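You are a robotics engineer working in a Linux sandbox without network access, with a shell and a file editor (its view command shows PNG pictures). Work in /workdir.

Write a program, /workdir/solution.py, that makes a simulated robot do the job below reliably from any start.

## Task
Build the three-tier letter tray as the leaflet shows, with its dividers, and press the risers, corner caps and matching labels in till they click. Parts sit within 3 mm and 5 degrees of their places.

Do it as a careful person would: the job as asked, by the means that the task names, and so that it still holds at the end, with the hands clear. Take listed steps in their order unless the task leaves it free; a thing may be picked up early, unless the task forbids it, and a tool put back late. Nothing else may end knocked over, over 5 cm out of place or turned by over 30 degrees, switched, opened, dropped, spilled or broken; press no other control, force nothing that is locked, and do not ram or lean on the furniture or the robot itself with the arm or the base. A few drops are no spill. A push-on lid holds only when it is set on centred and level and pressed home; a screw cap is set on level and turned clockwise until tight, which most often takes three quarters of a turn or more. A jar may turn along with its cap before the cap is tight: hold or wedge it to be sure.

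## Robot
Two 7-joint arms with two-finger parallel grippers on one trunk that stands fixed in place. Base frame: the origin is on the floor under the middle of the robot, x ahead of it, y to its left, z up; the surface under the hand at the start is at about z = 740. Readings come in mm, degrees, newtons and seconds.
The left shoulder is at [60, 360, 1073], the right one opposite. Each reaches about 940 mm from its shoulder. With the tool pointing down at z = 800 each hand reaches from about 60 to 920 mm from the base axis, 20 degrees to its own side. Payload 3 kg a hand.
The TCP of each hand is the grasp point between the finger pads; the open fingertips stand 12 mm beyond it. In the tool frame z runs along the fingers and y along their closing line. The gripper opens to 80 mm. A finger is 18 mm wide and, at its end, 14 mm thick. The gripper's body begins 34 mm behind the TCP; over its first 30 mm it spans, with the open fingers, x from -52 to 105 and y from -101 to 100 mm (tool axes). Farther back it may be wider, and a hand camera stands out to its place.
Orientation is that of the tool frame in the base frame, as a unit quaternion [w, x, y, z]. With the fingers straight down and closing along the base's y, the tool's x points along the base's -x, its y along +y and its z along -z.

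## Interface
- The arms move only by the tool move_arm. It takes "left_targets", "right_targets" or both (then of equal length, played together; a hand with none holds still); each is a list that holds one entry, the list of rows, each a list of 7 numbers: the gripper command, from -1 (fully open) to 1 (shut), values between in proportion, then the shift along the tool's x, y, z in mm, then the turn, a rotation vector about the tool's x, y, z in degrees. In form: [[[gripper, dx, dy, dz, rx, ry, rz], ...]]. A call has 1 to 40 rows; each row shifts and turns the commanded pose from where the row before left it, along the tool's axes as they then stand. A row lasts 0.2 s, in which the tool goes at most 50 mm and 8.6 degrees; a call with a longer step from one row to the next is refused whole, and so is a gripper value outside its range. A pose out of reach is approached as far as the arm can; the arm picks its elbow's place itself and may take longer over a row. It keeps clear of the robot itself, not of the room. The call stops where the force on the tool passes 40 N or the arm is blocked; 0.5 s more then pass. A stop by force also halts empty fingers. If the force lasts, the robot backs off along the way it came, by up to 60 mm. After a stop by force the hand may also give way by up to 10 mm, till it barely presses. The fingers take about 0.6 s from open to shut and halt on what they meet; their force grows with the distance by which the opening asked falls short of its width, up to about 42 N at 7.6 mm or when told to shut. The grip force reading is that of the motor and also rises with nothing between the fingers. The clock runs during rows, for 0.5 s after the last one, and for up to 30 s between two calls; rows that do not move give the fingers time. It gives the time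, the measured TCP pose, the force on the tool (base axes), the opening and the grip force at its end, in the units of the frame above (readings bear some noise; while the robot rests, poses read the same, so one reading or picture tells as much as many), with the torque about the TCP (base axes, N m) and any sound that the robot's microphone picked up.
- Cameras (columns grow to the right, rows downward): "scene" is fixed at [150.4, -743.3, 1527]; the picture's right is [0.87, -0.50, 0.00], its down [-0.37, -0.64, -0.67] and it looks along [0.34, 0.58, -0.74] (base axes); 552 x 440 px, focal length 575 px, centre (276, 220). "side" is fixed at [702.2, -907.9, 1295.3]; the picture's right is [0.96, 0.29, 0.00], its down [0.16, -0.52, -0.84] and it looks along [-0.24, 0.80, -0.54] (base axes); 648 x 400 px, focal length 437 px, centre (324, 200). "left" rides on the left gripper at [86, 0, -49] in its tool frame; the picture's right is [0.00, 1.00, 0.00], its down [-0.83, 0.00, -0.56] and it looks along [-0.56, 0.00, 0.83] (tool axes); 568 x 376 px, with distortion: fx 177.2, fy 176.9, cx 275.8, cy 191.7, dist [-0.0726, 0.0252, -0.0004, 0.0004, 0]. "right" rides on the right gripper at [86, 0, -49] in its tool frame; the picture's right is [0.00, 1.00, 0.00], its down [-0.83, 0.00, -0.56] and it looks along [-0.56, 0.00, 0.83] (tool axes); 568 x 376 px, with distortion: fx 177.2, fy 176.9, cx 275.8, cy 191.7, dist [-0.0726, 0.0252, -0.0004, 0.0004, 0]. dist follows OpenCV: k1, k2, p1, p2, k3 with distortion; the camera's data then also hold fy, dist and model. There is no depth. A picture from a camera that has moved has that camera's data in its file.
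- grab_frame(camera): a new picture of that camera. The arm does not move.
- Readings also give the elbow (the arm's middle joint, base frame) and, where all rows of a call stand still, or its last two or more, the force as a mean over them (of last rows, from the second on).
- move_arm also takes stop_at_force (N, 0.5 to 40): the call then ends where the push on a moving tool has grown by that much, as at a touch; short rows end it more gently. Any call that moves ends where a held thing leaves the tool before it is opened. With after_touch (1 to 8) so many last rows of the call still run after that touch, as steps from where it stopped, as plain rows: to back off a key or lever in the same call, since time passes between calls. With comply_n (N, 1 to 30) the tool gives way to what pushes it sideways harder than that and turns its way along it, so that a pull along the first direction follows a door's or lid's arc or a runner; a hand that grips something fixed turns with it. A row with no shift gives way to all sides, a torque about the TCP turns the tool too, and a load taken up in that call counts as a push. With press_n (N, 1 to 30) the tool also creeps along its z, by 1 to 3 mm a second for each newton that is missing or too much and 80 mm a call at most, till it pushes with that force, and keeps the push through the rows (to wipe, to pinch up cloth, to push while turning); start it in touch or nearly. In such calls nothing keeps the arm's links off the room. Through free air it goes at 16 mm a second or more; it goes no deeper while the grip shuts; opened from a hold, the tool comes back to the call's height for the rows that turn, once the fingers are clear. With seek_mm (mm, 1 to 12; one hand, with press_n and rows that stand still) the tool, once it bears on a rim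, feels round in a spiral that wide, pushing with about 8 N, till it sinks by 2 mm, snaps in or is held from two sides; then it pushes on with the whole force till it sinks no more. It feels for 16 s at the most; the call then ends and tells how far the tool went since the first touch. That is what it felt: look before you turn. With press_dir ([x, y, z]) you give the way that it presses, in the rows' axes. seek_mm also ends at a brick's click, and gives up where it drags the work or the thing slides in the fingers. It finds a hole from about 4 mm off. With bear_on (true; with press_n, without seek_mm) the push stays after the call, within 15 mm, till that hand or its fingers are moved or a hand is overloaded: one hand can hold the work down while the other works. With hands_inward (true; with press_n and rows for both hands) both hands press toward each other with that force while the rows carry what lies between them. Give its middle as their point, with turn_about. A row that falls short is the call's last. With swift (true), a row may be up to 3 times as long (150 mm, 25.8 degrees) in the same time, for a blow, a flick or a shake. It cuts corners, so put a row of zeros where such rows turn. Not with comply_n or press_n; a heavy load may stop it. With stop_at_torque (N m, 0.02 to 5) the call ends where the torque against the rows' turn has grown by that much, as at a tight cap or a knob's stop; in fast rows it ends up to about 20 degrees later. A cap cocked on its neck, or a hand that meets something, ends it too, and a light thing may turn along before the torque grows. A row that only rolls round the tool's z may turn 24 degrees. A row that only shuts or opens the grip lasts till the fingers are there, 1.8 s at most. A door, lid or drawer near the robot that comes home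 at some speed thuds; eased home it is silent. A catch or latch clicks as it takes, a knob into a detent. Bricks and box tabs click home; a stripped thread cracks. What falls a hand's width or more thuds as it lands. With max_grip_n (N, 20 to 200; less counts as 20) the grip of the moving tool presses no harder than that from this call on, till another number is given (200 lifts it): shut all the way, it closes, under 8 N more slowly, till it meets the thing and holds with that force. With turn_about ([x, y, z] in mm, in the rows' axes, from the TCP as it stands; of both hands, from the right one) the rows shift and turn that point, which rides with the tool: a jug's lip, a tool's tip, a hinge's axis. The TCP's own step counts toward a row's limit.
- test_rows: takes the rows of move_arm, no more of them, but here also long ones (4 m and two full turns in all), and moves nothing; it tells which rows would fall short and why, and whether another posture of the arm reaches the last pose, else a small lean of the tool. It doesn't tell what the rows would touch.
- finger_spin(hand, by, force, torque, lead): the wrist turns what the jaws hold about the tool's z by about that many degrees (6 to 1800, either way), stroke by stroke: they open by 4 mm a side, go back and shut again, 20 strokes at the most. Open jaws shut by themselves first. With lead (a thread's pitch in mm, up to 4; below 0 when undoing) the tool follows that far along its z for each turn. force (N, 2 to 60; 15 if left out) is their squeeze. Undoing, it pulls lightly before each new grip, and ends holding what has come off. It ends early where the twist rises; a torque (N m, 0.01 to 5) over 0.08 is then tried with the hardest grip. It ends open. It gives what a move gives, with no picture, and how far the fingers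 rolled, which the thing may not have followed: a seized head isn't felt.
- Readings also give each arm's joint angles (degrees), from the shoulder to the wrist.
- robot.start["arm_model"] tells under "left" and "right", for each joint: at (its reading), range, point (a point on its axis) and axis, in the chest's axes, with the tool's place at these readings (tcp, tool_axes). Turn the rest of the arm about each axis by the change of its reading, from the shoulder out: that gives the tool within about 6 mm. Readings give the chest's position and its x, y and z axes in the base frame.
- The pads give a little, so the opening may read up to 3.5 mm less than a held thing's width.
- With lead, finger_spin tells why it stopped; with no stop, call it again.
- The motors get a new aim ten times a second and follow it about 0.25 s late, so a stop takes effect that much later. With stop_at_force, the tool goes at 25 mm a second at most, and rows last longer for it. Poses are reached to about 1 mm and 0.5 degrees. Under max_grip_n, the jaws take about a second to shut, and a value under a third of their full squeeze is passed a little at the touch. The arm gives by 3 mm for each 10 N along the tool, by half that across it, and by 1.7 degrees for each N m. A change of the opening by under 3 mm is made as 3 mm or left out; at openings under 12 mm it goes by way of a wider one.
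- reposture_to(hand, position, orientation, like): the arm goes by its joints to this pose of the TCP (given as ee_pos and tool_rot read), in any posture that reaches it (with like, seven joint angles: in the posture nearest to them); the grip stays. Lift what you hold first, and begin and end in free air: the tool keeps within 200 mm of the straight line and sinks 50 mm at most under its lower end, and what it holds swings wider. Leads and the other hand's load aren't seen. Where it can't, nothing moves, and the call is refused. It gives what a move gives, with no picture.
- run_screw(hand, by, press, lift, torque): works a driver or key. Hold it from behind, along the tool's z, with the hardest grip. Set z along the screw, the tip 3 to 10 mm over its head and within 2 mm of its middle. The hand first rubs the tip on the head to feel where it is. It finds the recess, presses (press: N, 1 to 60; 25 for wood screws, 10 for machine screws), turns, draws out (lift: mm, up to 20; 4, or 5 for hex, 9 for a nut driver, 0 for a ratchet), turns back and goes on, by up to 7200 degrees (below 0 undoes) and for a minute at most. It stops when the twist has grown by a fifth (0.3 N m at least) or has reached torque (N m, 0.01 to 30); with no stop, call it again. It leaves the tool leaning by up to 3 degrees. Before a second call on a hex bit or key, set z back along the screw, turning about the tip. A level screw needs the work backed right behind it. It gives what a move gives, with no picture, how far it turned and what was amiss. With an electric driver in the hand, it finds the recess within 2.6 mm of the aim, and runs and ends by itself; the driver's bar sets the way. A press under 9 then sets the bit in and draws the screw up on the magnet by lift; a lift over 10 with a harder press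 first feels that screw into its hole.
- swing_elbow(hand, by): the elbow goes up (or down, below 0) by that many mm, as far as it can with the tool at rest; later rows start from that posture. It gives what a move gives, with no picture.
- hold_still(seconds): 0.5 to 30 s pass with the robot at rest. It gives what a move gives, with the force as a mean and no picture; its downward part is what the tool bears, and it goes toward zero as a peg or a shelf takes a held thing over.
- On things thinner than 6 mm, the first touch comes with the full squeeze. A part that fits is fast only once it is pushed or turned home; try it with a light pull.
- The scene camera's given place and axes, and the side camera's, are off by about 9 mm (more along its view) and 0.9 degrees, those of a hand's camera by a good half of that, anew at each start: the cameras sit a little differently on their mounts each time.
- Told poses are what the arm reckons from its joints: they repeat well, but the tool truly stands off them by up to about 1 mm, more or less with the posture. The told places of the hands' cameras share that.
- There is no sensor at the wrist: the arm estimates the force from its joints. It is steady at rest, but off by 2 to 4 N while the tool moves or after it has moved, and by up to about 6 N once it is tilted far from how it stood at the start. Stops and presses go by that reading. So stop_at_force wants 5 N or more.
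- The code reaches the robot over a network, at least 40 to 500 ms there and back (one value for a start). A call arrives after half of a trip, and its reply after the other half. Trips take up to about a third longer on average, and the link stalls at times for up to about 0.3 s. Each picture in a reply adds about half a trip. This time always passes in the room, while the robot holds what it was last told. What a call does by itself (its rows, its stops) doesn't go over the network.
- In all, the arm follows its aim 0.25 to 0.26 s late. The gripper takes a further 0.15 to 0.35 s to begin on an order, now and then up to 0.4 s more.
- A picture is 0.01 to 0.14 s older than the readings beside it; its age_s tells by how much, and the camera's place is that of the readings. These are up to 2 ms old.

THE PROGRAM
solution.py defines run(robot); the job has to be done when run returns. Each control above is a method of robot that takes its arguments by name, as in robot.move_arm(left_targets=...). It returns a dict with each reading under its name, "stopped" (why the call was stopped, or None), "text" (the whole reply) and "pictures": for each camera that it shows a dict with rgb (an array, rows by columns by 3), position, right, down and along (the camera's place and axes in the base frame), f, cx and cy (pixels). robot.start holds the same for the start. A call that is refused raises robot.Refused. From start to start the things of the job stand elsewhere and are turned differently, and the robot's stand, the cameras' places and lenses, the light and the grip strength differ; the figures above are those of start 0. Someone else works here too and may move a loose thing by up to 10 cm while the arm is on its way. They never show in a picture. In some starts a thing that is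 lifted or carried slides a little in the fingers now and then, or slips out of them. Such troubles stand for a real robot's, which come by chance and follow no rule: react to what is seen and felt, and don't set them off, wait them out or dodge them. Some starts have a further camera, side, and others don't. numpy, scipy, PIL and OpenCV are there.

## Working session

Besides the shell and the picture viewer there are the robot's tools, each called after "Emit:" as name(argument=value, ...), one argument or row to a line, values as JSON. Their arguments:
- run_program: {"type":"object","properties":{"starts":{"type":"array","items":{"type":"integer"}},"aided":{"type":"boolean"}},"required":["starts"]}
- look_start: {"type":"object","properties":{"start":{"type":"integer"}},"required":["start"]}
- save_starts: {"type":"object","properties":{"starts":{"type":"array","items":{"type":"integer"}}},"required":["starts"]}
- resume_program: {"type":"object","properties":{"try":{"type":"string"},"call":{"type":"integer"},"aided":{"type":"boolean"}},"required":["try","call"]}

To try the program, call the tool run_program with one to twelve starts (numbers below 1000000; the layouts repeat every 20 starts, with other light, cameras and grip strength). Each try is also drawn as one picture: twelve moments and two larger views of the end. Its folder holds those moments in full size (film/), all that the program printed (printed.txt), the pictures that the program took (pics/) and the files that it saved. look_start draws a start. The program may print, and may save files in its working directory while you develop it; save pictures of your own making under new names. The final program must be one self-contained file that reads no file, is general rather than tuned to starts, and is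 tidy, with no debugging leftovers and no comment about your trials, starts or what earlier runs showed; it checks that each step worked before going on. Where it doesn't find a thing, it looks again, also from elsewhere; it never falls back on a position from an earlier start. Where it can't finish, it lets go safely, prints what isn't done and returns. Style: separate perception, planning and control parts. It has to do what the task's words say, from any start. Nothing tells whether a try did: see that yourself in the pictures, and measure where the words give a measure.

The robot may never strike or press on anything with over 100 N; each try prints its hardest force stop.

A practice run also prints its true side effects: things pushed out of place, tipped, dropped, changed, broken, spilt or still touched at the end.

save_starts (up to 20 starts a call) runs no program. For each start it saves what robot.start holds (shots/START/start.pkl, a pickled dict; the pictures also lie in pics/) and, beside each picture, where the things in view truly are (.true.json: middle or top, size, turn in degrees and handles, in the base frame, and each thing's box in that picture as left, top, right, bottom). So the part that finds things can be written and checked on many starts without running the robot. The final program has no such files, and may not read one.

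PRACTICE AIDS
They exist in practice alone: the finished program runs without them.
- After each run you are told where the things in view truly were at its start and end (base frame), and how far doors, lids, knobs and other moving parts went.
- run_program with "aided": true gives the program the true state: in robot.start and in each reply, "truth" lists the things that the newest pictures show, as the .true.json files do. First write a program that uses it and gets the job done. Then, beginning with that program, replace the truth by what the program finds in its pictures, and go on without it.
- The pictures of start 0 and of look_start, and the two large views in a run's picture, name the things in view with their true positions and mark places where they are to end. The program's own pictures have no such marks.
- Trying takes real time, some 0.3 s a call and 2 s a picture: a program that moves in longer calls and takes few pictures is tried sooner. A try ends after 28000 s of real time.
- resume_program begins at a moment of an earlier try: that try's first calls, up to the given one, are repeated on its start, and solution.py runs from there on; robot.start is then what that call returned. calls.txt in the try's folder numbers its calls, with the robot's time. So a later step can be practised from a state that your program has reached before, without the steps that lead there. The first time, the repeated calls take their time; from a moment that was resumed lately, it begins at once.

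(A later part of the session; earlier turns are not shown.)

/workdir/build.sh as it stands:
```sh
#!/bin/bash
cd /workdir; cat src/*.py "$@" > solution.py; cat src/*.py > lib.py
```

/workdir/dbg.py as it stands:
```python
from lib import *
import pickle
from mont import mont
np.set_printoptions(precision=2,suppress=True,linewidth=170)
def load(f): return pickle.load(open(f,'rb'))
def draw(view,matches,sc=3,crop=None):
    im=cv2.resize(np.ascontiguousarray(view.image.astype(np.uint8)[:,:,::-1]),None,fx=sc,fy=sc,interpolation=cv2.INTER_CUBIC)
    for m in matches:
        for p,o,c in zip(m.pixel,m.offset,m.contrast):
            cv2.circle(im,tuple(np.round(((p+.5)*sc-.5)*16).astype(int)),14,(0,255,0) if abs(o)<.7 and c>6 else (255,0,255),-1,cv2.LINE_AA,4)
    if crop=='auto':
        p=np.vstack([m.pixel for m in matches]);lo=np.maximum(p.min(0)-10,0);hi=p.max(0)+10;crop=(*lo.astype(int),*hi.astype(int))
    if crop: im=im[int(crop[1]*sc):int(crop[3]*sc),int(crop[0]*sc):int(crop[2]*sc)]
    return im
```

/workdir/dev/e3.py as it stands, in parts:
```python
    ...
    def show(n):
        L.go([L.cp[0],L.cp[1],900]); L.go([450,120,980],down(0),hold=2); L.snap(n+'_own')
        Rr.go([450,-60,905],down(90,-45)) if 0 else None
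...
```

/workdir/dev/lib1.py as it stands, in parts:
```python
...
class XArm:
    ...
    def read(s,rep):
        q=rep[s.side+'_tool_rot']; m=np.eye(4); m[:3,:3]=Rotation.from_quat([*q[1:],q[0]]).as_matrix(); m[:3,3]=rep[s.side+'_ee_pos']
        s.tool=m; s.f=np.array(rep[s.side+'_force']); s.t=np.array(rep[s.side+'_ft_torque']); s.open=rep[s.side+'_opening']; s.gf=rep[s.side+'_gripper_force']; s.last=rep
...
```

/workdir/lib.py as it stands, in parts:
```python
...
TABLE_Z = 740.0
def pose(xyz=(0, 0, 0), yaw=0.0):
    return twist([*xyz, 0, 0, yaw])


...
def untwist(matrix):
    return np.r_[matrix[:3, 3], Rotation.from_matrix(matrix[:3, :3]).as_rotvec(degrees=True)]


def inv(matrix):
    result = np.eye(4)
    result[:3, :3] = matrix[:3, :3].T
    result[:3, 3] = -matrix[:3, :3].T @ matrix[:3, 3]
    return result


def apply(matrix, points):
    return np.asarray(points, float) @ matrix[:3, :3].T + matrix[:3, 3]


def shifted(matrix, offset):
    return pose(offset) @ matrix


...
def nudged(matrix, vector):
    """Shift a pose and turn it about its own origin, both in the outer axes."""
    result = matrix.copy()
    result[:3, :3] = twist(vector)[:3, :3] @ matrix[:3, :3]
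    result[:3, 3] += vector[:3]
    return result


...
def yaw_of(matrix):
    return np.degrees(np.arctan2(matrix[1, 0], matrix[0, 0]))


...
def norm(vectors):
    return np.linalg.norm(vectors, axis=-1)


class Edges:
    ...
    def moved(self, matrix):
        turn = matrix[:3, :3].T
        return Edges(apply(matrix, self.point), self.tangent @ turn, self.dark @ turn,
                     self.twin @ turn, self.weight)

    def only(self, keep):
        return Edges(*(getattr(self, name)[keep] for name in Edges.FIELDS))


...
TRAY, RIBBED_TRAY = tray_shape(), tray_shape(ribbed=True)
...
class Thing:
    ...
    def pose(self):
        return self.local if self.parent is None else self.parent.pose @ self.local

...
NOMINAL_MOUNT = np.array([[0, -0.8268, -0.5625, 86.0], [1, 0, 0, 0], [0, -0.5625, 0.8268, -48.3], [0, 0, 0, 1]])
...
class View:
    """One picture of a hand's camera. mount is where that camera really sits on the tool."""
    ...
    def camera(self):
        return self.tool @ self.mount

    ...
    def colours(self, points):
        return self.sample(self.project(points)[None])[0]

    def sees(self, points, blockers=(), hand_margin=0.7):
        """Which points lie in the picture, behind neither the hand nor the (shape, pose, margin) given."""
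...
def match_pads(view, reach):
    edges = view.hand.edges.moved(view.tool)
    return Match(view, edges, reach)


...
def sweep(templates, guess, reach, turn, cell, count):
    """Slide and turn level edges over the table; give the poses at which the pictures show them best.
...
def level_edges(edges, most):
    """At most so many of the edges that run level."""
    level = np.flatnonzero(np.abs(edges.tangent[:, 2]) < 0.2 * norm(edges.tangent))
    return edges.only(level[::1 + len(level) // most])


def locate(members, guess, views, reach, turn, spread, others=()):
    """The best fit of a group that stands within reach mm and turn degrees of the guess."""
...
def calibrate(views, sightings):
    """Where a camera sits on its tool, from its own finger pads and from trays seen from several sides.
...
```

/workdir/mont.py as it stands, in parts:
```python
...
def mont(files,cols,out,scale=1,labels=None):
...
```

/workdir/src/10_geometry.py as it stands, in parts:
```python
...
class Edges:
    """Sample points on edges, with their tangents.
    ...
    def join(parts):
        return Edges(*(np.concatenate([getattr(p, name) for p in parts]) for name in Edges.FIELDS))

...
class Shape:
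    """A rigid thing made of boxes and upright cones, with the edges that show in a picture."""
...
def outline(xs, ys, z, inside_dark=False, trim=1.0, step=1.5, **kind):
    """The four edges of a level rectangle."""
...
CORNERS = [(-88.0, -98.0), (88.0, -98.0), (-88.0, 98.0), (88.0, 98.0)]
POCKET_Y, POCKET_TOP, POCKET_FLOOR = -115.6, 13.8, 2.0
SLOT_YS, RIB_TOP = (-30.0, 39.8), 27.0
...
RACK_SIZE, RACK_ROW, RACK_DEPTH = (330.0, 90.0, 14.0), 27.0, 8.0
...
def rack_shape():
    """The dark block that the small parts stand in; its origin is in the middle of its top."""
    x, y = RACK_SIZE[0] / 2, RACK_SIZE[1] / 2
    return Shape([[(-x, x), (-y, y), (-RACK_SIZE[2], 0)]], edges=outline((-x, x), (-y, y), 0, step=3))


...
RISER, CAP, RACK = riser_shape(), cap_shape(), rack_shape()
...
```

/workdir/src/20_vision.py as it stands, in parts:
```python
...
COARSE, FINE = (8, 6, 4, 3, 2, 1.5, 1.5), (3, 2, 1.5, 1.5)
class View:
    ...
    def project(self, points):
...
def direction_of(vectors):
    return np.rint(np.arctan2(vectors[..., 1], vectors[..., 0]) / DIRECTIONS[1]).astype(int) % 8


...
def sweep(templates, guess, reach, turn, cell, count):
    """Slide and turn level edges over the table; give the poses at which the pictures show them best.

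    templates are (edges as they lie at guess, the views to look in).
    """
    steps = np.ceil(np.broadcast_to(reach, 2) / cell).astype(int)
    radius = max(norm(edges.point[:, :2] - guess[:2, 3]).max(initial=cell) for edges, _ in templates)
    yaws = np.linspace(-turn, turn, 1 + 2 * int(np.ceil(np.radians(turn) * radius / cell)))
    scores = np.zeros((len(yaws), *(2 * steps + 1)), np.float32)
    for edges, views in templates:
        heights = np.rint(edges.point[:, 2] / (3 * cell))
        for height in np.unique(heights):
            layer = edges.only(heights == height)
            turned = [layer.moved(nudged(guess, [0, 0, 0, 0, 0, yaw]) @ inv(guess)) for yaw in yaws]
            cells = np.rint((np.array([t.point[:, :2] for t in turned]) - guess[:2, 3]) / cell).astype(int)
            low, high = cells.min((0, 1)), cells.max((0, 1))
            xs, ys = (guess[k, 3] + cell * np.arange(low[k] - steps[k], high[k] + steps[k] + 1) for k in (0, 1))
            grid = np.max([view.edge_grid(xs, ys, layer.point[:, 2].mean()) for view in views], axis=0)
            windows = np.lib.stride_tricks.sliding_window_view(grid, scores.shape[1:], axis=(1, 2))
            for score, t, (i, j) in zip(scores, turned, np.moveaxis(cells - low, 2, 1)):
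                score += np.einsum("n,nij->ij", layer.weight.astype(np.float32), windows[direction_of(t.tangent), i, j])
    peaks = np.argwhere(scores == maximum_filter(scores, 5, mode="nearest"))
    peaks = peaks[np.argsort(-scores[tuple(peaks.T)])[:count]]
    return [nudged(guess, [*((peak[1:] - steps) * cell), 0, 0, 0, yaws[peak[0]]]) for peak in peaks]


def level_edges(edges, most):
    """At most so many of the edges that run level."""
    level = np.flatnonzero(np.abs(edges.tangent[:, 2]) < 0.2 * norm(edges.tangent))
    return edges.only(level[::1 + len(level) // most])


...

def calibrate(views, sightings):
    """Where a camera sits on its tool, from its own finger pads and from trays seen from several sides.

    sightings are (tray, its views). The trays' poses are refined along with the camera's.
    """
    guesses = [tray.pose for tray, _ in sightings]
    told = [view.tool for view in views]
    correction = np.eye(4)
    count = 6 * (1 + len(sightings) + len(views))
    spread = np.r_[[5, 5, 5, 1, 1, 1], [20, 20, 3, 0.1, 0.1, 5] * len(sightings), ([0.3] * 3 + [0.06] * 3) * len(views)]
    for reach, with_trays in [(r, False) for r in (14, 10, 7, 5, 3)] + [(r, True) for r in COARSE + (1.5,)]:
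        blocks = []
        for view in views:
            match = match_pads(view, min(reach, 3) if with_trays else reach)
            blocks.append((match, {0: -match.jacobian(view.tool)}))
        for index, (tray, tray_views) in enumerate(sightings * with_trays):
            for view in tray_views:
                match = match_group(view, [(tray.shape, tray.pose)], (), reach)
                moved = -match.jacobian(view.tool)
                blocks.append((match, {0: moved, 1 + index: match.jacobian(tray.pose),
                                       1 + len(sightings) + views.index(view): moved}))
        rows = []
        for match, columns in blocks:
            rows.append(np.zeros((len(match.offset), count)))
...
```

```bash
cd /workdir && cat mont.py && sed -i 's/POCKET_Y, POCKET_TOP, POCKET_FLOOR = -115.6, 13.8, 2.0/POCKET_Y, POCKET_TOP, POCKET_FLOOR = -115.6, 13.8, 6.0/' src/10_geometry.py && ./build.sh && python -c "
from dbg import *
d=load('sv/3.pkl')
for t in d['truth']: print({k:v for k,v in t.items() if k not in ('box','boxes')})
ims=[np.ascontiguousarray(v['pic']['rgb'][:,:,::-1]) for s in ('left','right') for v in d[s]]
import cv2
rows=[np.hstack(ims[i:i+3]) if len(ims[i:i+3])==3 else np.hstack(ims[i:i+3]+[np.zeros_like(ims[0])]*(3-len(ims[i:i+3]))) for i in range(0,10,3)]
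cv2.imwrite('v/a.png',np.vstack(rows))
" | cut -c1-220
```

```text
import sys,cv2,numpy as np
def mont(files,cols,out,scale=1,labels=None):
    ims=[]
    for i,f in enumerate(files):
        im=cv2.imread(f) if isinstance(f,str) else f
        if im is None: im=np.zeros((100,100,3),np.uint8)
        if scale!=1: im=cv2.resize(im,None,fx=scale,fy=scale,interpolation=cv2.INTER_CUBIC if scale>1 else cv2.INTER_AREA)
        im=im.copy()
        if labels: cv2.putText(im,str(labels[i]),(5,18),0,0.55,(0,255,255),2)
        ims.append(im)
    h=max(i.shape[0] for i in ims); w=max(i.shape[1] for i in ims)
    rows=(len(ims)+cols-1)//cols
    M=np.zeros((rows*h,cols*w,3),np.uint8)
    for k,im in enumerate(ims):
        r,c=divmod(k,cols); M[r*h:r*h+im.shape[0],c*w:c*w+im.shape[1]]=im
    cv2.imwrite(out,M)
{'name': 'teal letter tray', 'centre': [527.0, -24.0, 756.0], 'size': [194.0, 232.0, 32.0], 'yaw': -93.0, 'tilt': 0, 'foot_top_z': [740.0, 772.0]}
{'name': 'orange letter tray', 'centre': [647.0, 389.0, 755.0], 'size': [194.0, 232.0, 30.0], 'yaw': -72.0, 'tilt': 0, 'foot_top_z': [740.0, 770.0]}
{'name': 'cream letter tray', 'centre': [476.0, -473.0, 755.0], 'size': [194.0, 232.0, 30.0], 'yaw': 113.0, 'tilt': 0, 'foot_top_z': [740.0, 770.0]}
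{'name': 'tray divider', 'centre': [589.0, 171.0, 765.0], 'size': [155.0, 3.0, 38.0], 'yaw': 0.0, 'tilt': 0, 'foot_top_z': [746.0, 784.0]}
{'name': 'tray divider', 'centre': [582.0, -226.0, 765.0], 'size': [155.0, 3.0, 38.0], 'yaw': 0.0, 'tilt': 0, 'foot_top_z': [746.0, 784.0]}
{'name': 'aluminium riser', 'centre': [386.0, 119.0, 777.0], 'size': [14.0, 14.0, 61.0], 'yaw': -90.0, 'tilt': 0, 'foot_top_z': [746.0, 807.0]}
{'name': 'aluminium riser', 'centre': [380.0, -172.0, 777.0], 'size': [14.0, 14.0, 61.0], 'yaw': -90.0, 'tilt': 0, 'foot_top_z': [746.0, 807.0]}
{'name': 'aluminium riser', 'centre': [436.0, 118.0, 777.0], 'size': [14.0, 14.0, 61.0], 'yaw': -90.0, 'tilt': 0, 'foot_top_z': [746.0, 807.0]}
{'name': 'aluminium riser', 'centre': [430.0, -172.0, 777.0], 'size': [14.0, 14.0, 61.0], 'yaw': -90.0, 'tilt': 0, 'foot_top_z': [746.0, 807.0]}
{'name': 'teal label tab', 'centre': [383.0, 173.0, 760.0], 'size': [48.0, 5.0, 28.0], 'yaw': 0.0, 'tilt': 0, 'foot_top_z': [746.0, 774.0]}
{'name': 'aluminium riser', 'centre': [486.0, 118.0, 777.0], 'size': [14.0, 14.0, 61.0], 'yaw': -90.0, 'tilt': 0, 'foot_top_z': [746.0, 807.0]}
{'name': 'aluminium riser', 'centre': [480.0, -172.0, 777.0], 'size': [14.0, 14.0, 61.0], 'yaw': -90.0, 'tilt': 0, 'foot_top_z': [746.0, 807.0]}
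{'name': 'aluminium riser', 'centre': [536.0, 117.0, 777.0], 'size': [14.0, 14.0, 61.0], 'yaw': -90.0, 'tilt': 0, 'foot_top_z': [746.0, 807.0]}
{'name': 'aluminium riser', 'centre': [530.0, -172.0, 777.0], 'size': [14.0, 14.0, 61.0], 'yaw': -90.0, 'tilt': 0, 'foot_top_z': [746.0, 807.0]}
{'name': 'orange label tab', 'centre': [376.0, -226.0, 760.0], 'size': [48.0, 5.0, 28.0], 'yaw': 0.0, 'tilt': 0, 'foot_top_z': [746.0, 774.0]}
{'name': 'corner cap', 'centre': [552.0, 211.0, 749.0], 'size': [18.0, 18.0, 19.0], 'yaw': 59.0, 'tilt': 0, 'foot_top_z': [740.0, 759.0]}
```

View /workdir/v/a.png

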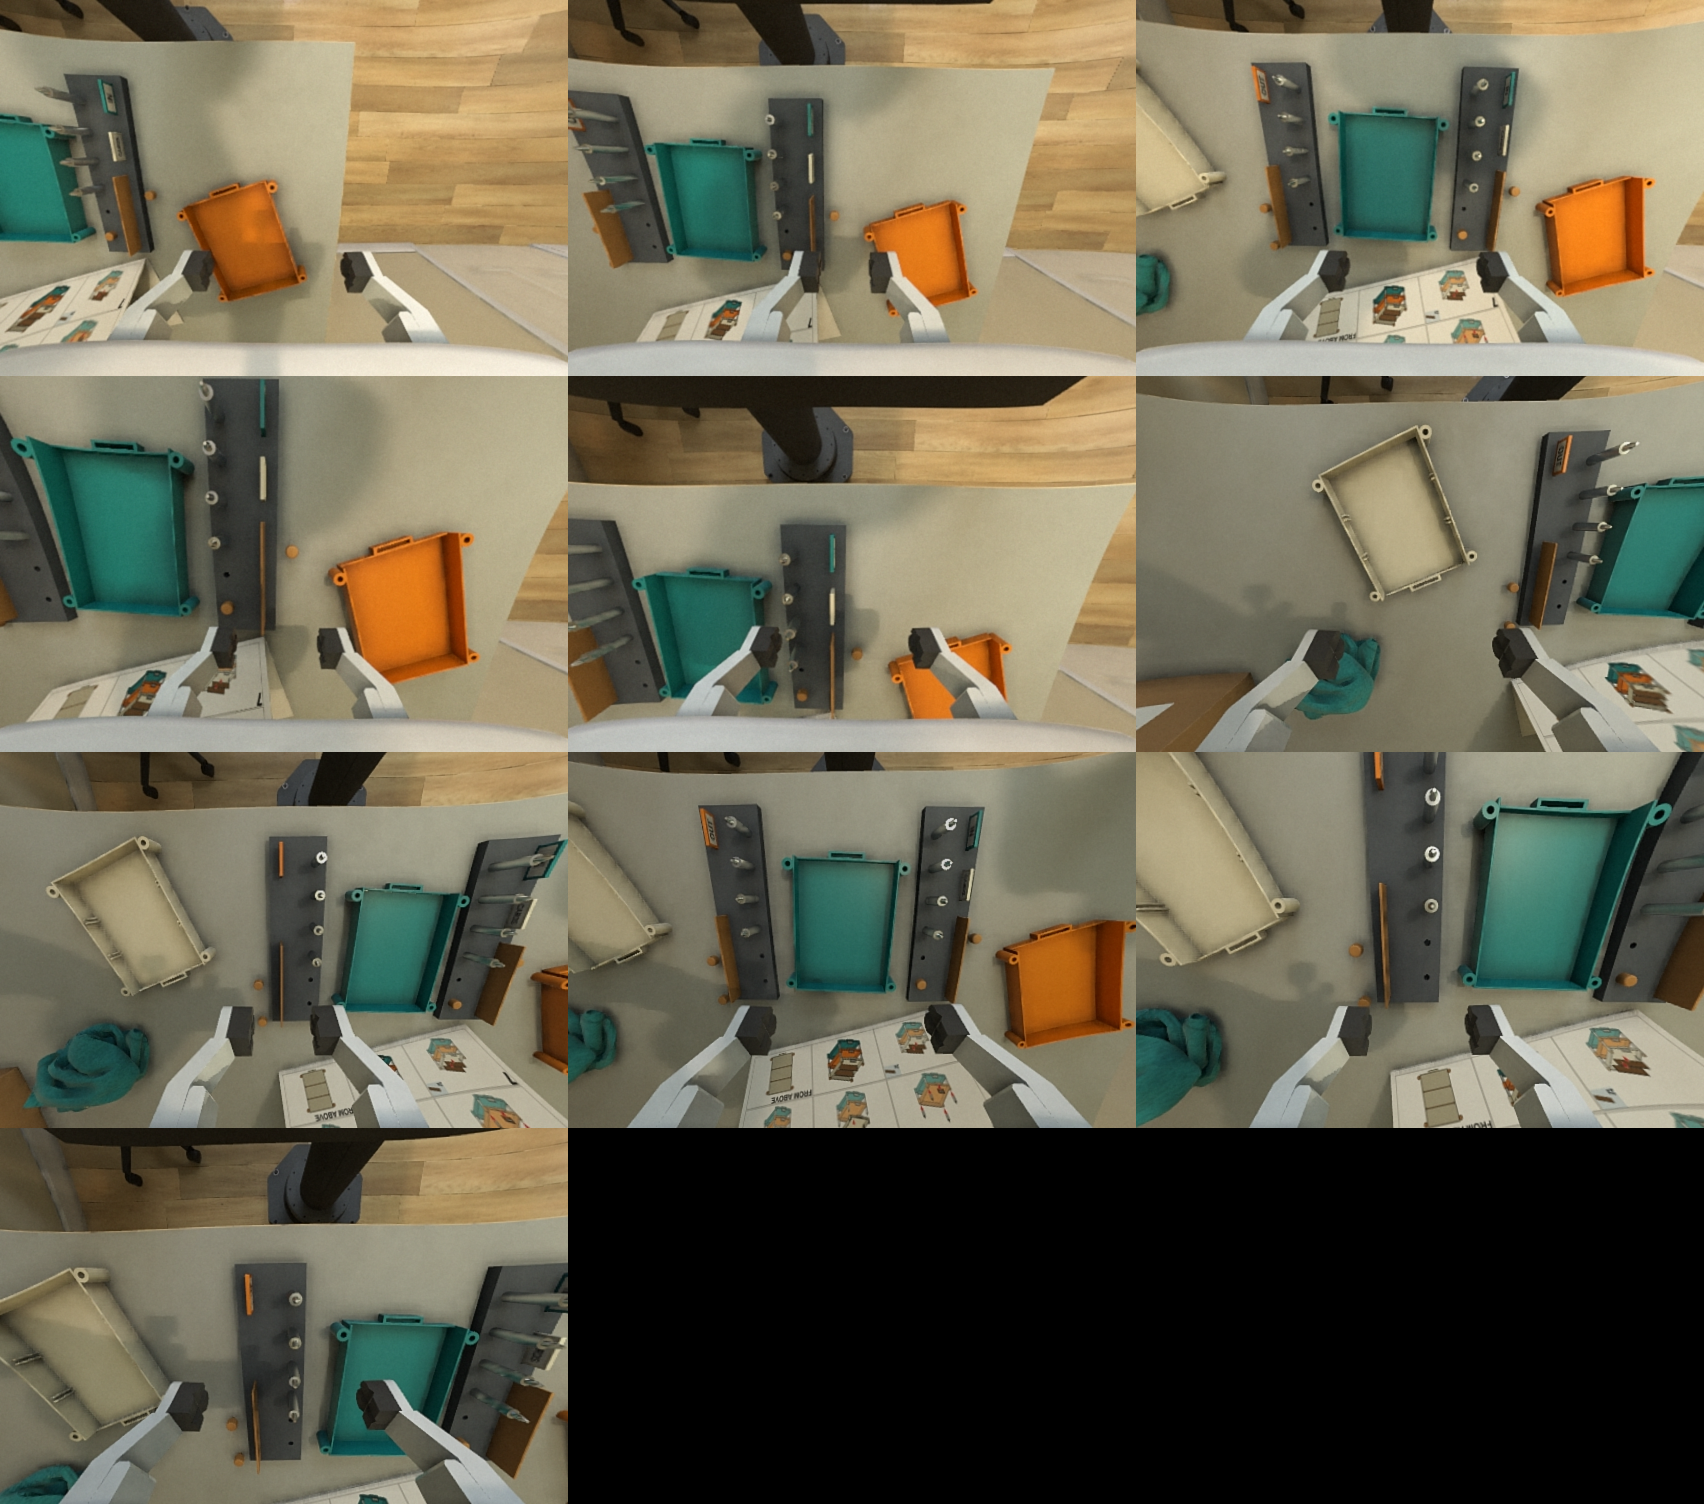

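```bash
cd /workdir && cat > t1.py <<'EOF'
from dbg import *
import time,sys
def views_of(d):
    V={}
    for s in ('left','right'):
        V[s]=[View(v['pic'],v['open'],NOMINAL_MOUNT,d[s+'_offset']) for v in d[s]]
        m,sc=calibrate(V[s],[])
    return V
if __name__=='__main__':
  for n in map(int,sys.argv[1:]):
    d=load(f'sv/{n}.pkl'); t=time.time()
    V=views_of(d); views=V['left']+V['right']
    guess=pose((530,0,TABLE_Z))
    e=level_edges(TRAY.edges.moved(guess),150)
    t1=time.time()
    c=sweep([(e,[v]) for v in views[:3]],pose((530,0,TABLE_Z)),(220,580),180,6.0,8) if 0 else sweep([(e,views)],guess,(220,580),180,5.0,10)
    print(n,round(t1-t,1),round(time.time()-t1,1),[(t['centre'][:2],t['yaw']) for t in d['truth'][:3]])
    print('   ',[(int(p[0,3]),int(p[1,3]),int(yaw_of(p))) for p in c])
EOF
python t1.py 0 1 3 5
```

```text
0 0.2 1.1 [([540.0, -30.0], -90.0), ([617.0, 400.0], 33.0), ([451.0, -414.0], -173.0)]
    [(545, -30, -88), (615, 405, 32), (450, -420, -173), (615, 405, -147), (550, -30, 91), (450, -420, 6), (730, -40, -180), (730, -40, 180), (730, -45, -4), (735, -55, 82)]
1 0.2 1.1 [([490.0, 20.0], -90.0), ([466.0, 447.0], -110.0), ([506.0, -344.0], -84.0)]
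    [(510, -345, -84), (495, 20, -88), (510, -340, 97), (495, 20, 91), (485, 435, -111), (485, 435, 68), (730, 125, 58), (745, 5, 30), (745, 10, 38), (750, -20, 2)]
3 0.2 1.0 [([527.0, -24.0], -93.0), ([647.0, 389.0], -72.0), ([476.0, -473.0], 113.0)]
    [(530, -25, -93), (470, -475, 113), (655, 390, -70), (530, -25, 86), (465, -475, -66), (655, 390, 109), (745, 75, 42), (695, -10, 105), (750, 85, 82), (695, 30, 54)]
5 0.2 1.0 [([490.0, 20.0], -90.0), ([478.0, 436.0], 33.0), ([410.0, -366.0], -74.0)]
    [(415, -365, -72), (495, 20, -91), (480, 440, 32), (415, -365, 107), (495, 20, 88), (480, 440, -147), (740, 140, 54), (725, 80, 123), (725, 155, 68), (690, 25, 4)]
```

```bash
cd /workdir
cat > t2.py <<'EOF'
from t1 import *
ON_TABLE=[5,5,0.5,0.15,0.15,2]
for n in map(int,sys.argv[1:]):
    d=load(f'sv/{n}.pkl'); t=time.time()
    V=views_of(d); views=V['left']+V['right']
    guess=pose((530,0,TABLE_Z))
    e=level_edges(TRAY.edges.moved(guess),150)
    c=sweep([(e,views)],guess,(220,580),180,5.0,8)
    print(n,[(t['centre'][:2],t['yaw']) for t in d['truth'][:3]])
    for p in c:
        vs=sorted(views,key=lambda v:-(v.sees(apply(p,TRAY.edges.point[::9])).mean()**2/norm(v.camera[:3,3]-p[:3,3])))[:3]
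        f=locate([(TRAY,np.eye(4))],p,vs,10,4,[5,5,1.5,.15,.15,2])
        pts=apply(f.pose,[(x,y,2.5) for x in (-40,0,40) for y in (-60,0,60)])
        col=np.median(np.vstack([v.colours(pts) for v in vs]),0)
        print('   ',f.pose[:3,3].round(1),round(yaw_of(f.pose)-90,1),round(f.score,2),col.round(),[round(m.agreeing/m.share.sum(),2) for m in f.matches])
    print(round(time.time()-t,1))
EOF
python t2.py 0 1 3
```

```text
0 [([540.0, -30.0], -90.0), ([617.0, 400.0], 33.0), ([451.0, -414.0], -173.0)]
    [545.9 -30.4 740.9] -180.1 0.72 [ 58. 135. 119.] [np.float64(0.91), np.float64(0.75), np.float64(0.47)]
    [613.7 405.1 740.2] -56.6 0.82 [248. 135.  33.] [np.float64(0.69), np.float64(0.93), np.float64(0.83)]
    [ 452.1 -419.8  740.3] -263.0 0.89 [221. 210. 165.] [np.float64(0.8), np.float64(0.89), np.float64(0.99)]
    [613.7 405.  740.3] -236.7 0.61 [248. 135.  33.] [np.float64(0.62), np.float64(0.62), np.float64(0.57)]
    [545.9 -30.4 740.9] -0.1 0.6 [ 58. 135. 119.] [np.float64(0.72), np.float64(0.62), np.float64(0.43)]
    [ 452.2 -420.   740.1] -83.0 0.67 [221. 210. 165.] [np.float64(0.61), np.float64(0.73), np.float64(0.66)]
    [730.7 -41.4 740.7] 89.2 0.28 [134. 138. 117.] [np.float64(0.25), np.float64(0.27), np.float64(0.31)]
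    [730.7 -41.4 740.7] 89.2 0.28 [134. 138. 117.] [np.float64(0.25), np.float64(0.27), np.float64(0.31)]
2.7
1 [([490.0, 20.0], -90.0), ([466.0, 447.0], -110.0), ([506.0, -344.0], -84.0)]
    [ 510.4 -343.5  739.5] -174.0 0.9 [173. 161. 131.] [np.float64(0.99), np.float64(0.81), np.float64(0.87)]
    [493.4  19.8 741.6] -179.7 0.38 [41. 99. 94.] [np.float64(0.16), np.float64(0.87), np.float64(0.16)]
    [ 510.5 -343.4  739.5] 5.9 0.72 [173. 161. 131.] [np.float64(0.75), np.float64(0.67), np.float64(0.74)]
    [493.2  19.8 741.4] 0.2 0.33 [41. 99. 94.] [np.float64(0.18), np.float64(0.68), np.float64(0.16)]
    [485.2 437.7 738.8] -201.7 0.43 [201. 107.  25.] [np.float64(0.36), np.float64(0.47), np.float64(0.48)]
    [485.2 437.  739.5] -21.7 0.4 [201. 107.  25.] [np.float64(0.42), np.float64(0.37), np.float64(0.4)]
    [733.7 124.6 740.7] -30.6 0.23 [117. 119.  98.] [np.float64(0.22), np.float64(0.18), np.float64(0.3)]
    [746.2   8.8 742.2] -60.8 0.18 [132. 120. 104.] [np.float64(0.18), np.float64(0.25), np.float64(0.12)]
2.6
3 [([527.0, -24.0], -93.0), ([647.0, 389.0], -72.0), ([476.0, -473.0], 113.0)]
    [529.1 -25.  741.9] -183.2 0.7 [ 48. 111.  98.] [np.float64(0.97), np.float64(0.72), np.float64(0.34)]
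    [ 467.6 -475.6  740.2] 22.9 0.87 [167. 154. 118.] [np.float64(0.99), np.float64(0.96), np.float64(0.55)]
    [652.8 389.2 740.8] -161.8 0.83 [223. 120.  24.] [np.float64(0.83), np.float64(0.88), np.float64(0.79)]
    [529.2 -24.9 741.8] -3.2 0.52 [ 48. 111.  98.] [np.float64(0.61), np.float64(0.57), np.float64(0.35)]
    [ 467.8 -475.6  740.1] -157.1 0.65 [167. 154. 118.] [np.float64(0.7), np.float64(0.79), np.float64(0.39)]
    [653.  389.3 740.6] 18.2 0.6 [223. 120.  24.] [np.float64(0.67), np.float64(0.59), np.float64(0.55)]
    [754.6  88.5 740.8] -50.4 0.22 [138. 138. 117.] [np.float64(0.25), np.float64(0.2), np.float64(0.19)]
    [687.6  -4.2 741.4] 19.6 0.24 [119. 112.  88.] [np.float64(0.2), np.float64(0.24), np.float64(0.31)]
2.7
```

```bash
cd /workdir && cat > t3.py <<'EOF'
from dbg import *
ims=[]
for n in range(11):
    d=load(f'sv/{n}.pkl')
    for s in ('left','right'):
        V=[View(v['pic'],v['open'],NOMINAL_MOUNT,d[s+'_offset']) for v in d[s]]
        m,sc=calibrate(V,[])
        print(n,s,untwist(m@inv(NOMINAL_MOUNT)),round(sc,2))
        if n in (1,) :
            for v in V[:2]: ims.append(draw(v,[match_pads(v,1.5)],3,(150,220,420,330)))
mont(ims,2,'v/a.png')
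EOF
python t3.py
```

```text
0 left [ 3.67  0.03 -2.41  0.24  0.1  -0.13] 0.93
0 right [ 3.56 -0.68 -0.19  0.2  -0.54  0.33] 0.94
1 left [ 4.07  1.67 -2.89  0.37  0.46  2.06] 0.12
1 right [-1.23  2.31 -0.93  0.26 -0.05 -0.04] 0.89
2 left [ 4.83  0.61 -4.76 -0.26 -0.21 -0.09] 0.94
2 right [ 7.89 -1.53 -8.09  0.12 -0.28  0.64] 0.91
3 left [ 8.66 -0.67 -5.61  0.42 -0.05 -0.13] 0.87
3 right [-4.68 -3.54  5.95 -0.03  0.62  0.77] 0.93
4 left [ 3.96  0.71 -0.17 -0.02 -0.12 -0.05] 0.91
4 right [ 1.02 -4.27  1.09 -0.03  0.34  0.47] 0.93
5 left [-0.95 -6.86 -2.65  0.6  -0.11 -0.63] 0.9
5 right [-1.95  4.74 -1.73  0.2  -0.5  -0.04] 0.89
6 left [-1.56 -2.11 -1.1   0.03 -0.22  0.26] 0.9
6 right [-3.95  3.69  3.36 -0.06  0.71  0.24] 0.89
7 left [ 5.    4.41 -2.9  -0.46  0.05  0.01] 0.91
7 right [ 5.7   5.14 -7.34 -0.36  0.12 -0.02] 0.92
8 left [-2.59 -2.2   4.05  0.09  0.72  0.06] 0.93
8 right [ 3.05  3.73 -5.72 -0.24 -0.25  0.15] 0.89
9 left [-4.08 -0.11  0.59 -0.06 -0.28  0.14] 0.92
9 right [ 1.58  3.71 -9.02 -0.22 -0.22 -0.52] 0.93
10 left [  6.19  -3.51 -11.61  -0.2   -0.13  -0.61] 0.9
10 right [ 3.97 -3.19 -7.27  0.69 -0.42 -0.04] 0.89
```

View /workdir/v/a.png

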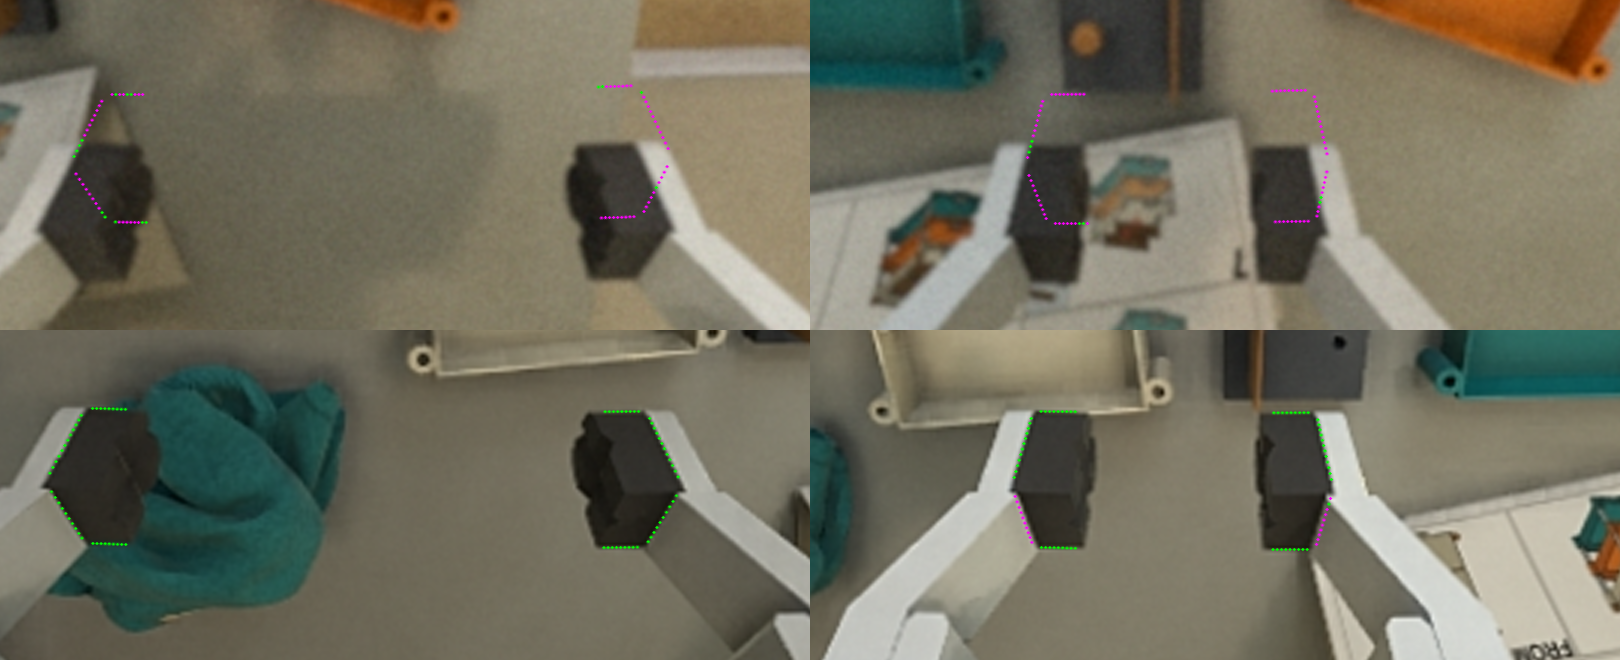

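```bash
cd /workdir && python - <<'EOF'
import re
s=open('src/20_vision.py').read()
s=s.replace('''def level_edges(edges, most):''','''def best_shifts(sightings, reach, cell, count=1):
    """The shifts at which the pictures show some edges best.

    sightings are (view, edges, frame); shifts and their reach go along the axes of each frame.
    """
    axes = [cell * np.arange(-np.ceil(r / cell), np.ceil(r / cell) + 1) for r in reach]
    shifts = np.stack(np.meshgrid(*axes, indexing="ij"), -1)
    scores = np.zeros(shifts.shape[:3])
    for view, edges, frame in sightings:
        edginess = np.array([cv2.blur(cv2.dilate(channel, np.ones((3, 3))), (3, 3)) for channel in view.edginess])
        directions = direction_of(view.project(edges.point + 0.1 * edges.tangent) - view.project(edges.point))
        for point, direction, weight in zip(edges.point, directions, edges.weight):
            pixels = np.rint(view.project(point + shifts @ frame[:3, :3].T)).astype(int)
            column, row = np.moveaxis(np.clip(pixels, 0, np.array(edginess.shape[:0:-1]) - 1), -1, 0)
            scores += weight * edginess[direction, row, column]
    return shifts[tuple(highest_peaks(scores, count).T)]


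def highest_peaks(scores, count):
    peaks = np.argwhere(scores == maximum_filter(scores, 5, mode="nearest"))
    return peaks[np.argsort(-scores[tuple(peaks.T)])[:count]]


def level_edges(edges, most):''')
s=s.replace('''    peaks = np.argwhere(scores == maximum_filter(scores, 5, mode="nearest"))
    peaks = peaks[np.argsort(-scores[tuple(peaks.T)])[:count]]
    return [nudged(guess, [*((peak[1:] - steps) * cell), 0, 0, 0, yaws[peak[0]]]) for peak in peaks]
''','''    return [nudged(guess, [*((peak[1:] - steps) * cell), 0, 0, 0, yaws[peak[0]]])
            for peak in highest_peaks(scores, count)]
''')
s=s.replace('''    guesses = [tray.pose for tray, _ in sightings]
    told = [view.tool for view in views]
    correction = np.eye(4)
''','''    guesses = [tray.pose for tray, _ in sightings]
    told = [view.tool for view in views]
    correction = views[0].mount @ inv(NOMINAL_MOUNT)
''')
s=s.replace('''    for reach, with_trays in [(r, False) for r in (14, 10, 7, 5, 3)] + [(r, True) for r in COARSE + (1.5,)]:
        blocks = []
        for view in views:
            match = match_pads(view, min(reach, 3) if with_trays else reach)
''','''    for reach in (5, 4, 3, 2, 2, 1.5, 1.5, 1.5):
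        blocks = []
        for view in views:
            match = match_pads(view, min(reach, 3))
''').replace('enumerate(sightings * with_trays)','enumerate(sightings)')
s=s.replace('''def calibrate(views, sightings):''','''def find_mount(views):
    """Where a camera roughly sits on its tool, from how its finger pads show."""
    pads = [(v, v.hand.edges.only(slice(None, None, 3)).moved(v.tool), v.tool) for v in views]
    shift = best_shifts(pads, (21, 18, 21), 1.5)[0]
    for view in views:
        view.mount = shifted(view.mount, -shift)
    return calibrate(views, [])


def calibrate(views, sightings):''')
open('src/20_vision.py','w').write(s)
EOF
./build.sh; sed -i 's/m,sc=calibrate(V,\[\])/m,sc=find_mount(V)/' t3.py; sed -i 's/m,sc=calibrate(V\[s\],\[\])/m,sc=find_mount(V[s])/' t1.py; time python t3.py | paste - -
```

```text
0 left [ 3.67  0.03 -2.41  0.24  0.09 -0.13] 0.93	0 right [ 3.56 -0.68 -0.19  0.19 -0.55  0.33] 0.94
1 left [ 8.48  3.3   5.26 -0.41  1.72 -0.44] 0.9	1 right [-1.23  2.31 -0.93  0.26 -0.05 -0.04] 0.89
2 left [ 4.83  0.61 -4.76 -0.26 -0.21 -0.09] 0.94	2 right [ 7.89 -1.53 -8.09  0.12 -0.28  0.64] 0.91
3 left [ 8.66 -0.67 -5.6   0.43 -0.06 -0.12] 0.87	3 right [-4.68 -3.54  5.95 -0.03  0.63  0.77] 0.93
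4 left [ 3.97  0.71 -0.17 -0.03 -0.14 -0.06] 0.91	4 right [ 1.02 -4.27  1.09 -0.02  0.33  0.47] 0.93
5 left [-0.95 -6.86 -2.64  0.6  -0.11 -0.64] 0.9	5 right [-1.95  4.74 -1.73  0.2  -0.48 -0.05] 0.89
6 left [-1.56 -2.11 -1.1   0.03 -0.23  0.26] 0.9	6 right [-3.95  3.69  3.36 -0.06  0.71  0.24] 0.89
7 left [ 5.    4.41 -2.9  -0.46  0.05  0.01] 0.91	7 right [ 5.7   5.14 -7.34 -0.37  0.12 -0.03] 0.92
8 left [-2.59 -2.19  4.05  0.09  0.73  0.06] 0.93	8 right [ 3.05  3.73 -5.72 -0.24 -0.26  0.15] 0.89
9 left [-4.08 -0.11  0.59 -0.06 -0.28  0.13] 0.92	9 right [ 1.58  3.71 -9.02 -0.22 -0.21 -0.52] 0.93
10 left [  6.19  -3.51 -11.61  -0.2   -0.14  -0.61] 0.9	10 right [ 3.97 -3.19 -7.27  0.7  -0.41 -0.04] 0.89
real	0m11.578s
user	0m11.411s
sys	0m0.367s
```

```bash
cd /workdir && python - <<'EOF'
s=open('src/10_geometry.py').read()
s=s.replace('''    return Shape([[(-x, x), (-y, y), (-RACK_SIZE[2], 0)]], edges=outline((-x, x), (-y, y), 0, step=3))
''','''    edges = outline((-x, x), (-y, y), 0, step=3) + outline((-x, x), (-y, y), -RACK_SIZE[2], True, step=3, weight=0.5)
    return Shape([[(-x, x), (-y, y), (-RACK_SIZE[2], 0)]], edges=edges)
''')
open('src/10_geometry.py','w').write(s)
EOF
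./build.sh
cat > t4.py <<'EOF'
from t1 import *
SELF=np.eye(4)
def best_views(views,shape,p,count):
    pts=apply(p,shape.skin[::1+len(shape.skin)//40])
    return sorted(views,key=lambda v:-(v.sees(pts).mean()**2/norm(v.camera[:3,3]-p[:3,3])))[:count]
ims=[]
for n in map(int,sys.argv[1:]):
    d=load(f'sv/{n}.pkl'); t=time.time()
    V=views_of(d); views=V['left']+V['right']
    guess=pose((480,0,754))
    e=level_edges(Edges.join(outline((-165,165),(-45,45),0,step=3)).moved(guess),150)
    c=sweep([(e,views)],guess,(200,400),90,4.0,6)
    print(n,[t['centre'][:2] for t in d['truth'][5:7]])
    for k,p in enumerate(c):
        vs=best_views(views,RACK,p,3)
        f=locate([(RACK,SELF)],p,vs,10,3,[5,5,1.5,.15,.15,2])
        pts=apply(f.pose,[(x,0,0) for x in range(-150,151,25)])
        col=np.median(np.vstack([v.colours(pts) for v in vs]),0)
        print('   ',f.pose[:3,3].round(1),round(yaw_of(f.pose),1),round(f.score,2),col.round(),np.array([m.agreeing/m.share.sum() for m in f.matches]), apply(f.pose,[(-125,-27*np.sign(f.pose[1,3]),0)])[0,:2])
        if k<2 and len(ims)<6: ims+=[draw(v,[m],3,'auto') for v,m in zip(vs,f.matches)]
    print(round(time.time()-t,1))
mont(ims,6,'v/a.png',0.7)
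EOF
python t4.py 0 1 3
```

```text
0 [[375.0, 123.0], [375.0, -183.0]]
    [499.1 150.7 755. ] -0.1 0.9 [64. 64. 58.] [0.92 0.94 0.85] [374.09 123.87]
    [ 500.4 -210.6  754.1] -0.1 0.89 [77. 80. 73.] [0.89 0.86 0.93] [ 375.4  -183.41]
    [498.9 148.7 754.2] 0.8 0.49 [64. 64. 58.] [0.52 0.38 0.56] [374.27 119.99]
    [ 574.9 -210.7  754.4] -0.1 0.62 [77. 79. 73.] [0.59 0.58 0.7 ] [ 449.88 -183.6 ]
    [585.2 129.5 755.4] 0.1 0.26 [84. 84. 72.] [0.38 0.1  0.31] [460.21 102.3 ]
    [514.5 150.6 754.8] -0.1 0.68 [65. 64. 59.] [0.81 0.61 0.66] [389.42 123.87]
3.5
1 [[325.0, 173.0], [325.0, -133.0]]
    [ 448.8 -160.   754. ] 0.2 0.85 [60. 61. 59.] [0.83 0.8  0.9 ] [ 323.73 -133.51]
    [442.3 200.1 756.3] 0.2 0.74 [60. 62. 60.] [0.68 0.78 0.77] [317.37 172.69]
    [ 673.  -349.   753.6] -86.0 0.21 [105. 101.  84.] [0.21 0.24 0.18] [ 691.37 -222.44]
    [ 673.  -349.   753.6] 94.0 0.21 [105. 101.  84.] [0.22 0.24 0.18] [ 654.71 -475.6 ]
    [525.3 200.1 754. ] 0.1 0.58 [59. 59. 59.] [0.58 0.5  0.68] [400.41 172.83]
    [442.7 181.1 753. ] -2.8 0.23 [55. 57. 54.] [0.25 0.24 0.21] [316.54 160.22]
3.3
3 [[386.0, 119.0], [380.0, -172.0]]
    [511.4 143.9 754.5] -0.5 0.95 [59. 61. 57.] [0.94 0.94 0.98] [386.19 118.1 ]
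    [ 501.9 -199.3  754. ] -0.1 0.89 [61. 62. 58.] [0.96 0.85 0.84] [ 377.03 -172.02]
    [511.2 121.6 755. ] -0.6 0.41 [54. 54. 47.] [0.41 0.61 0.22] [385.91  96.03]
    [599.4 139.  754.2] -2.4 0.37 [67. 68. 63.] [0.23 0.46 0.43] [473.37 117.16]
    [594.8 143.1 755.4] -0.6 0.73 [80. 79. 64.] [0.66 0.77 0.75] [469.53 117.34]
    [535.1 143.7 754.3] -0.6 0.8 [61. 63. 58.] [0.76 0.81 0.84] [409.79 118.03]
3.1
```

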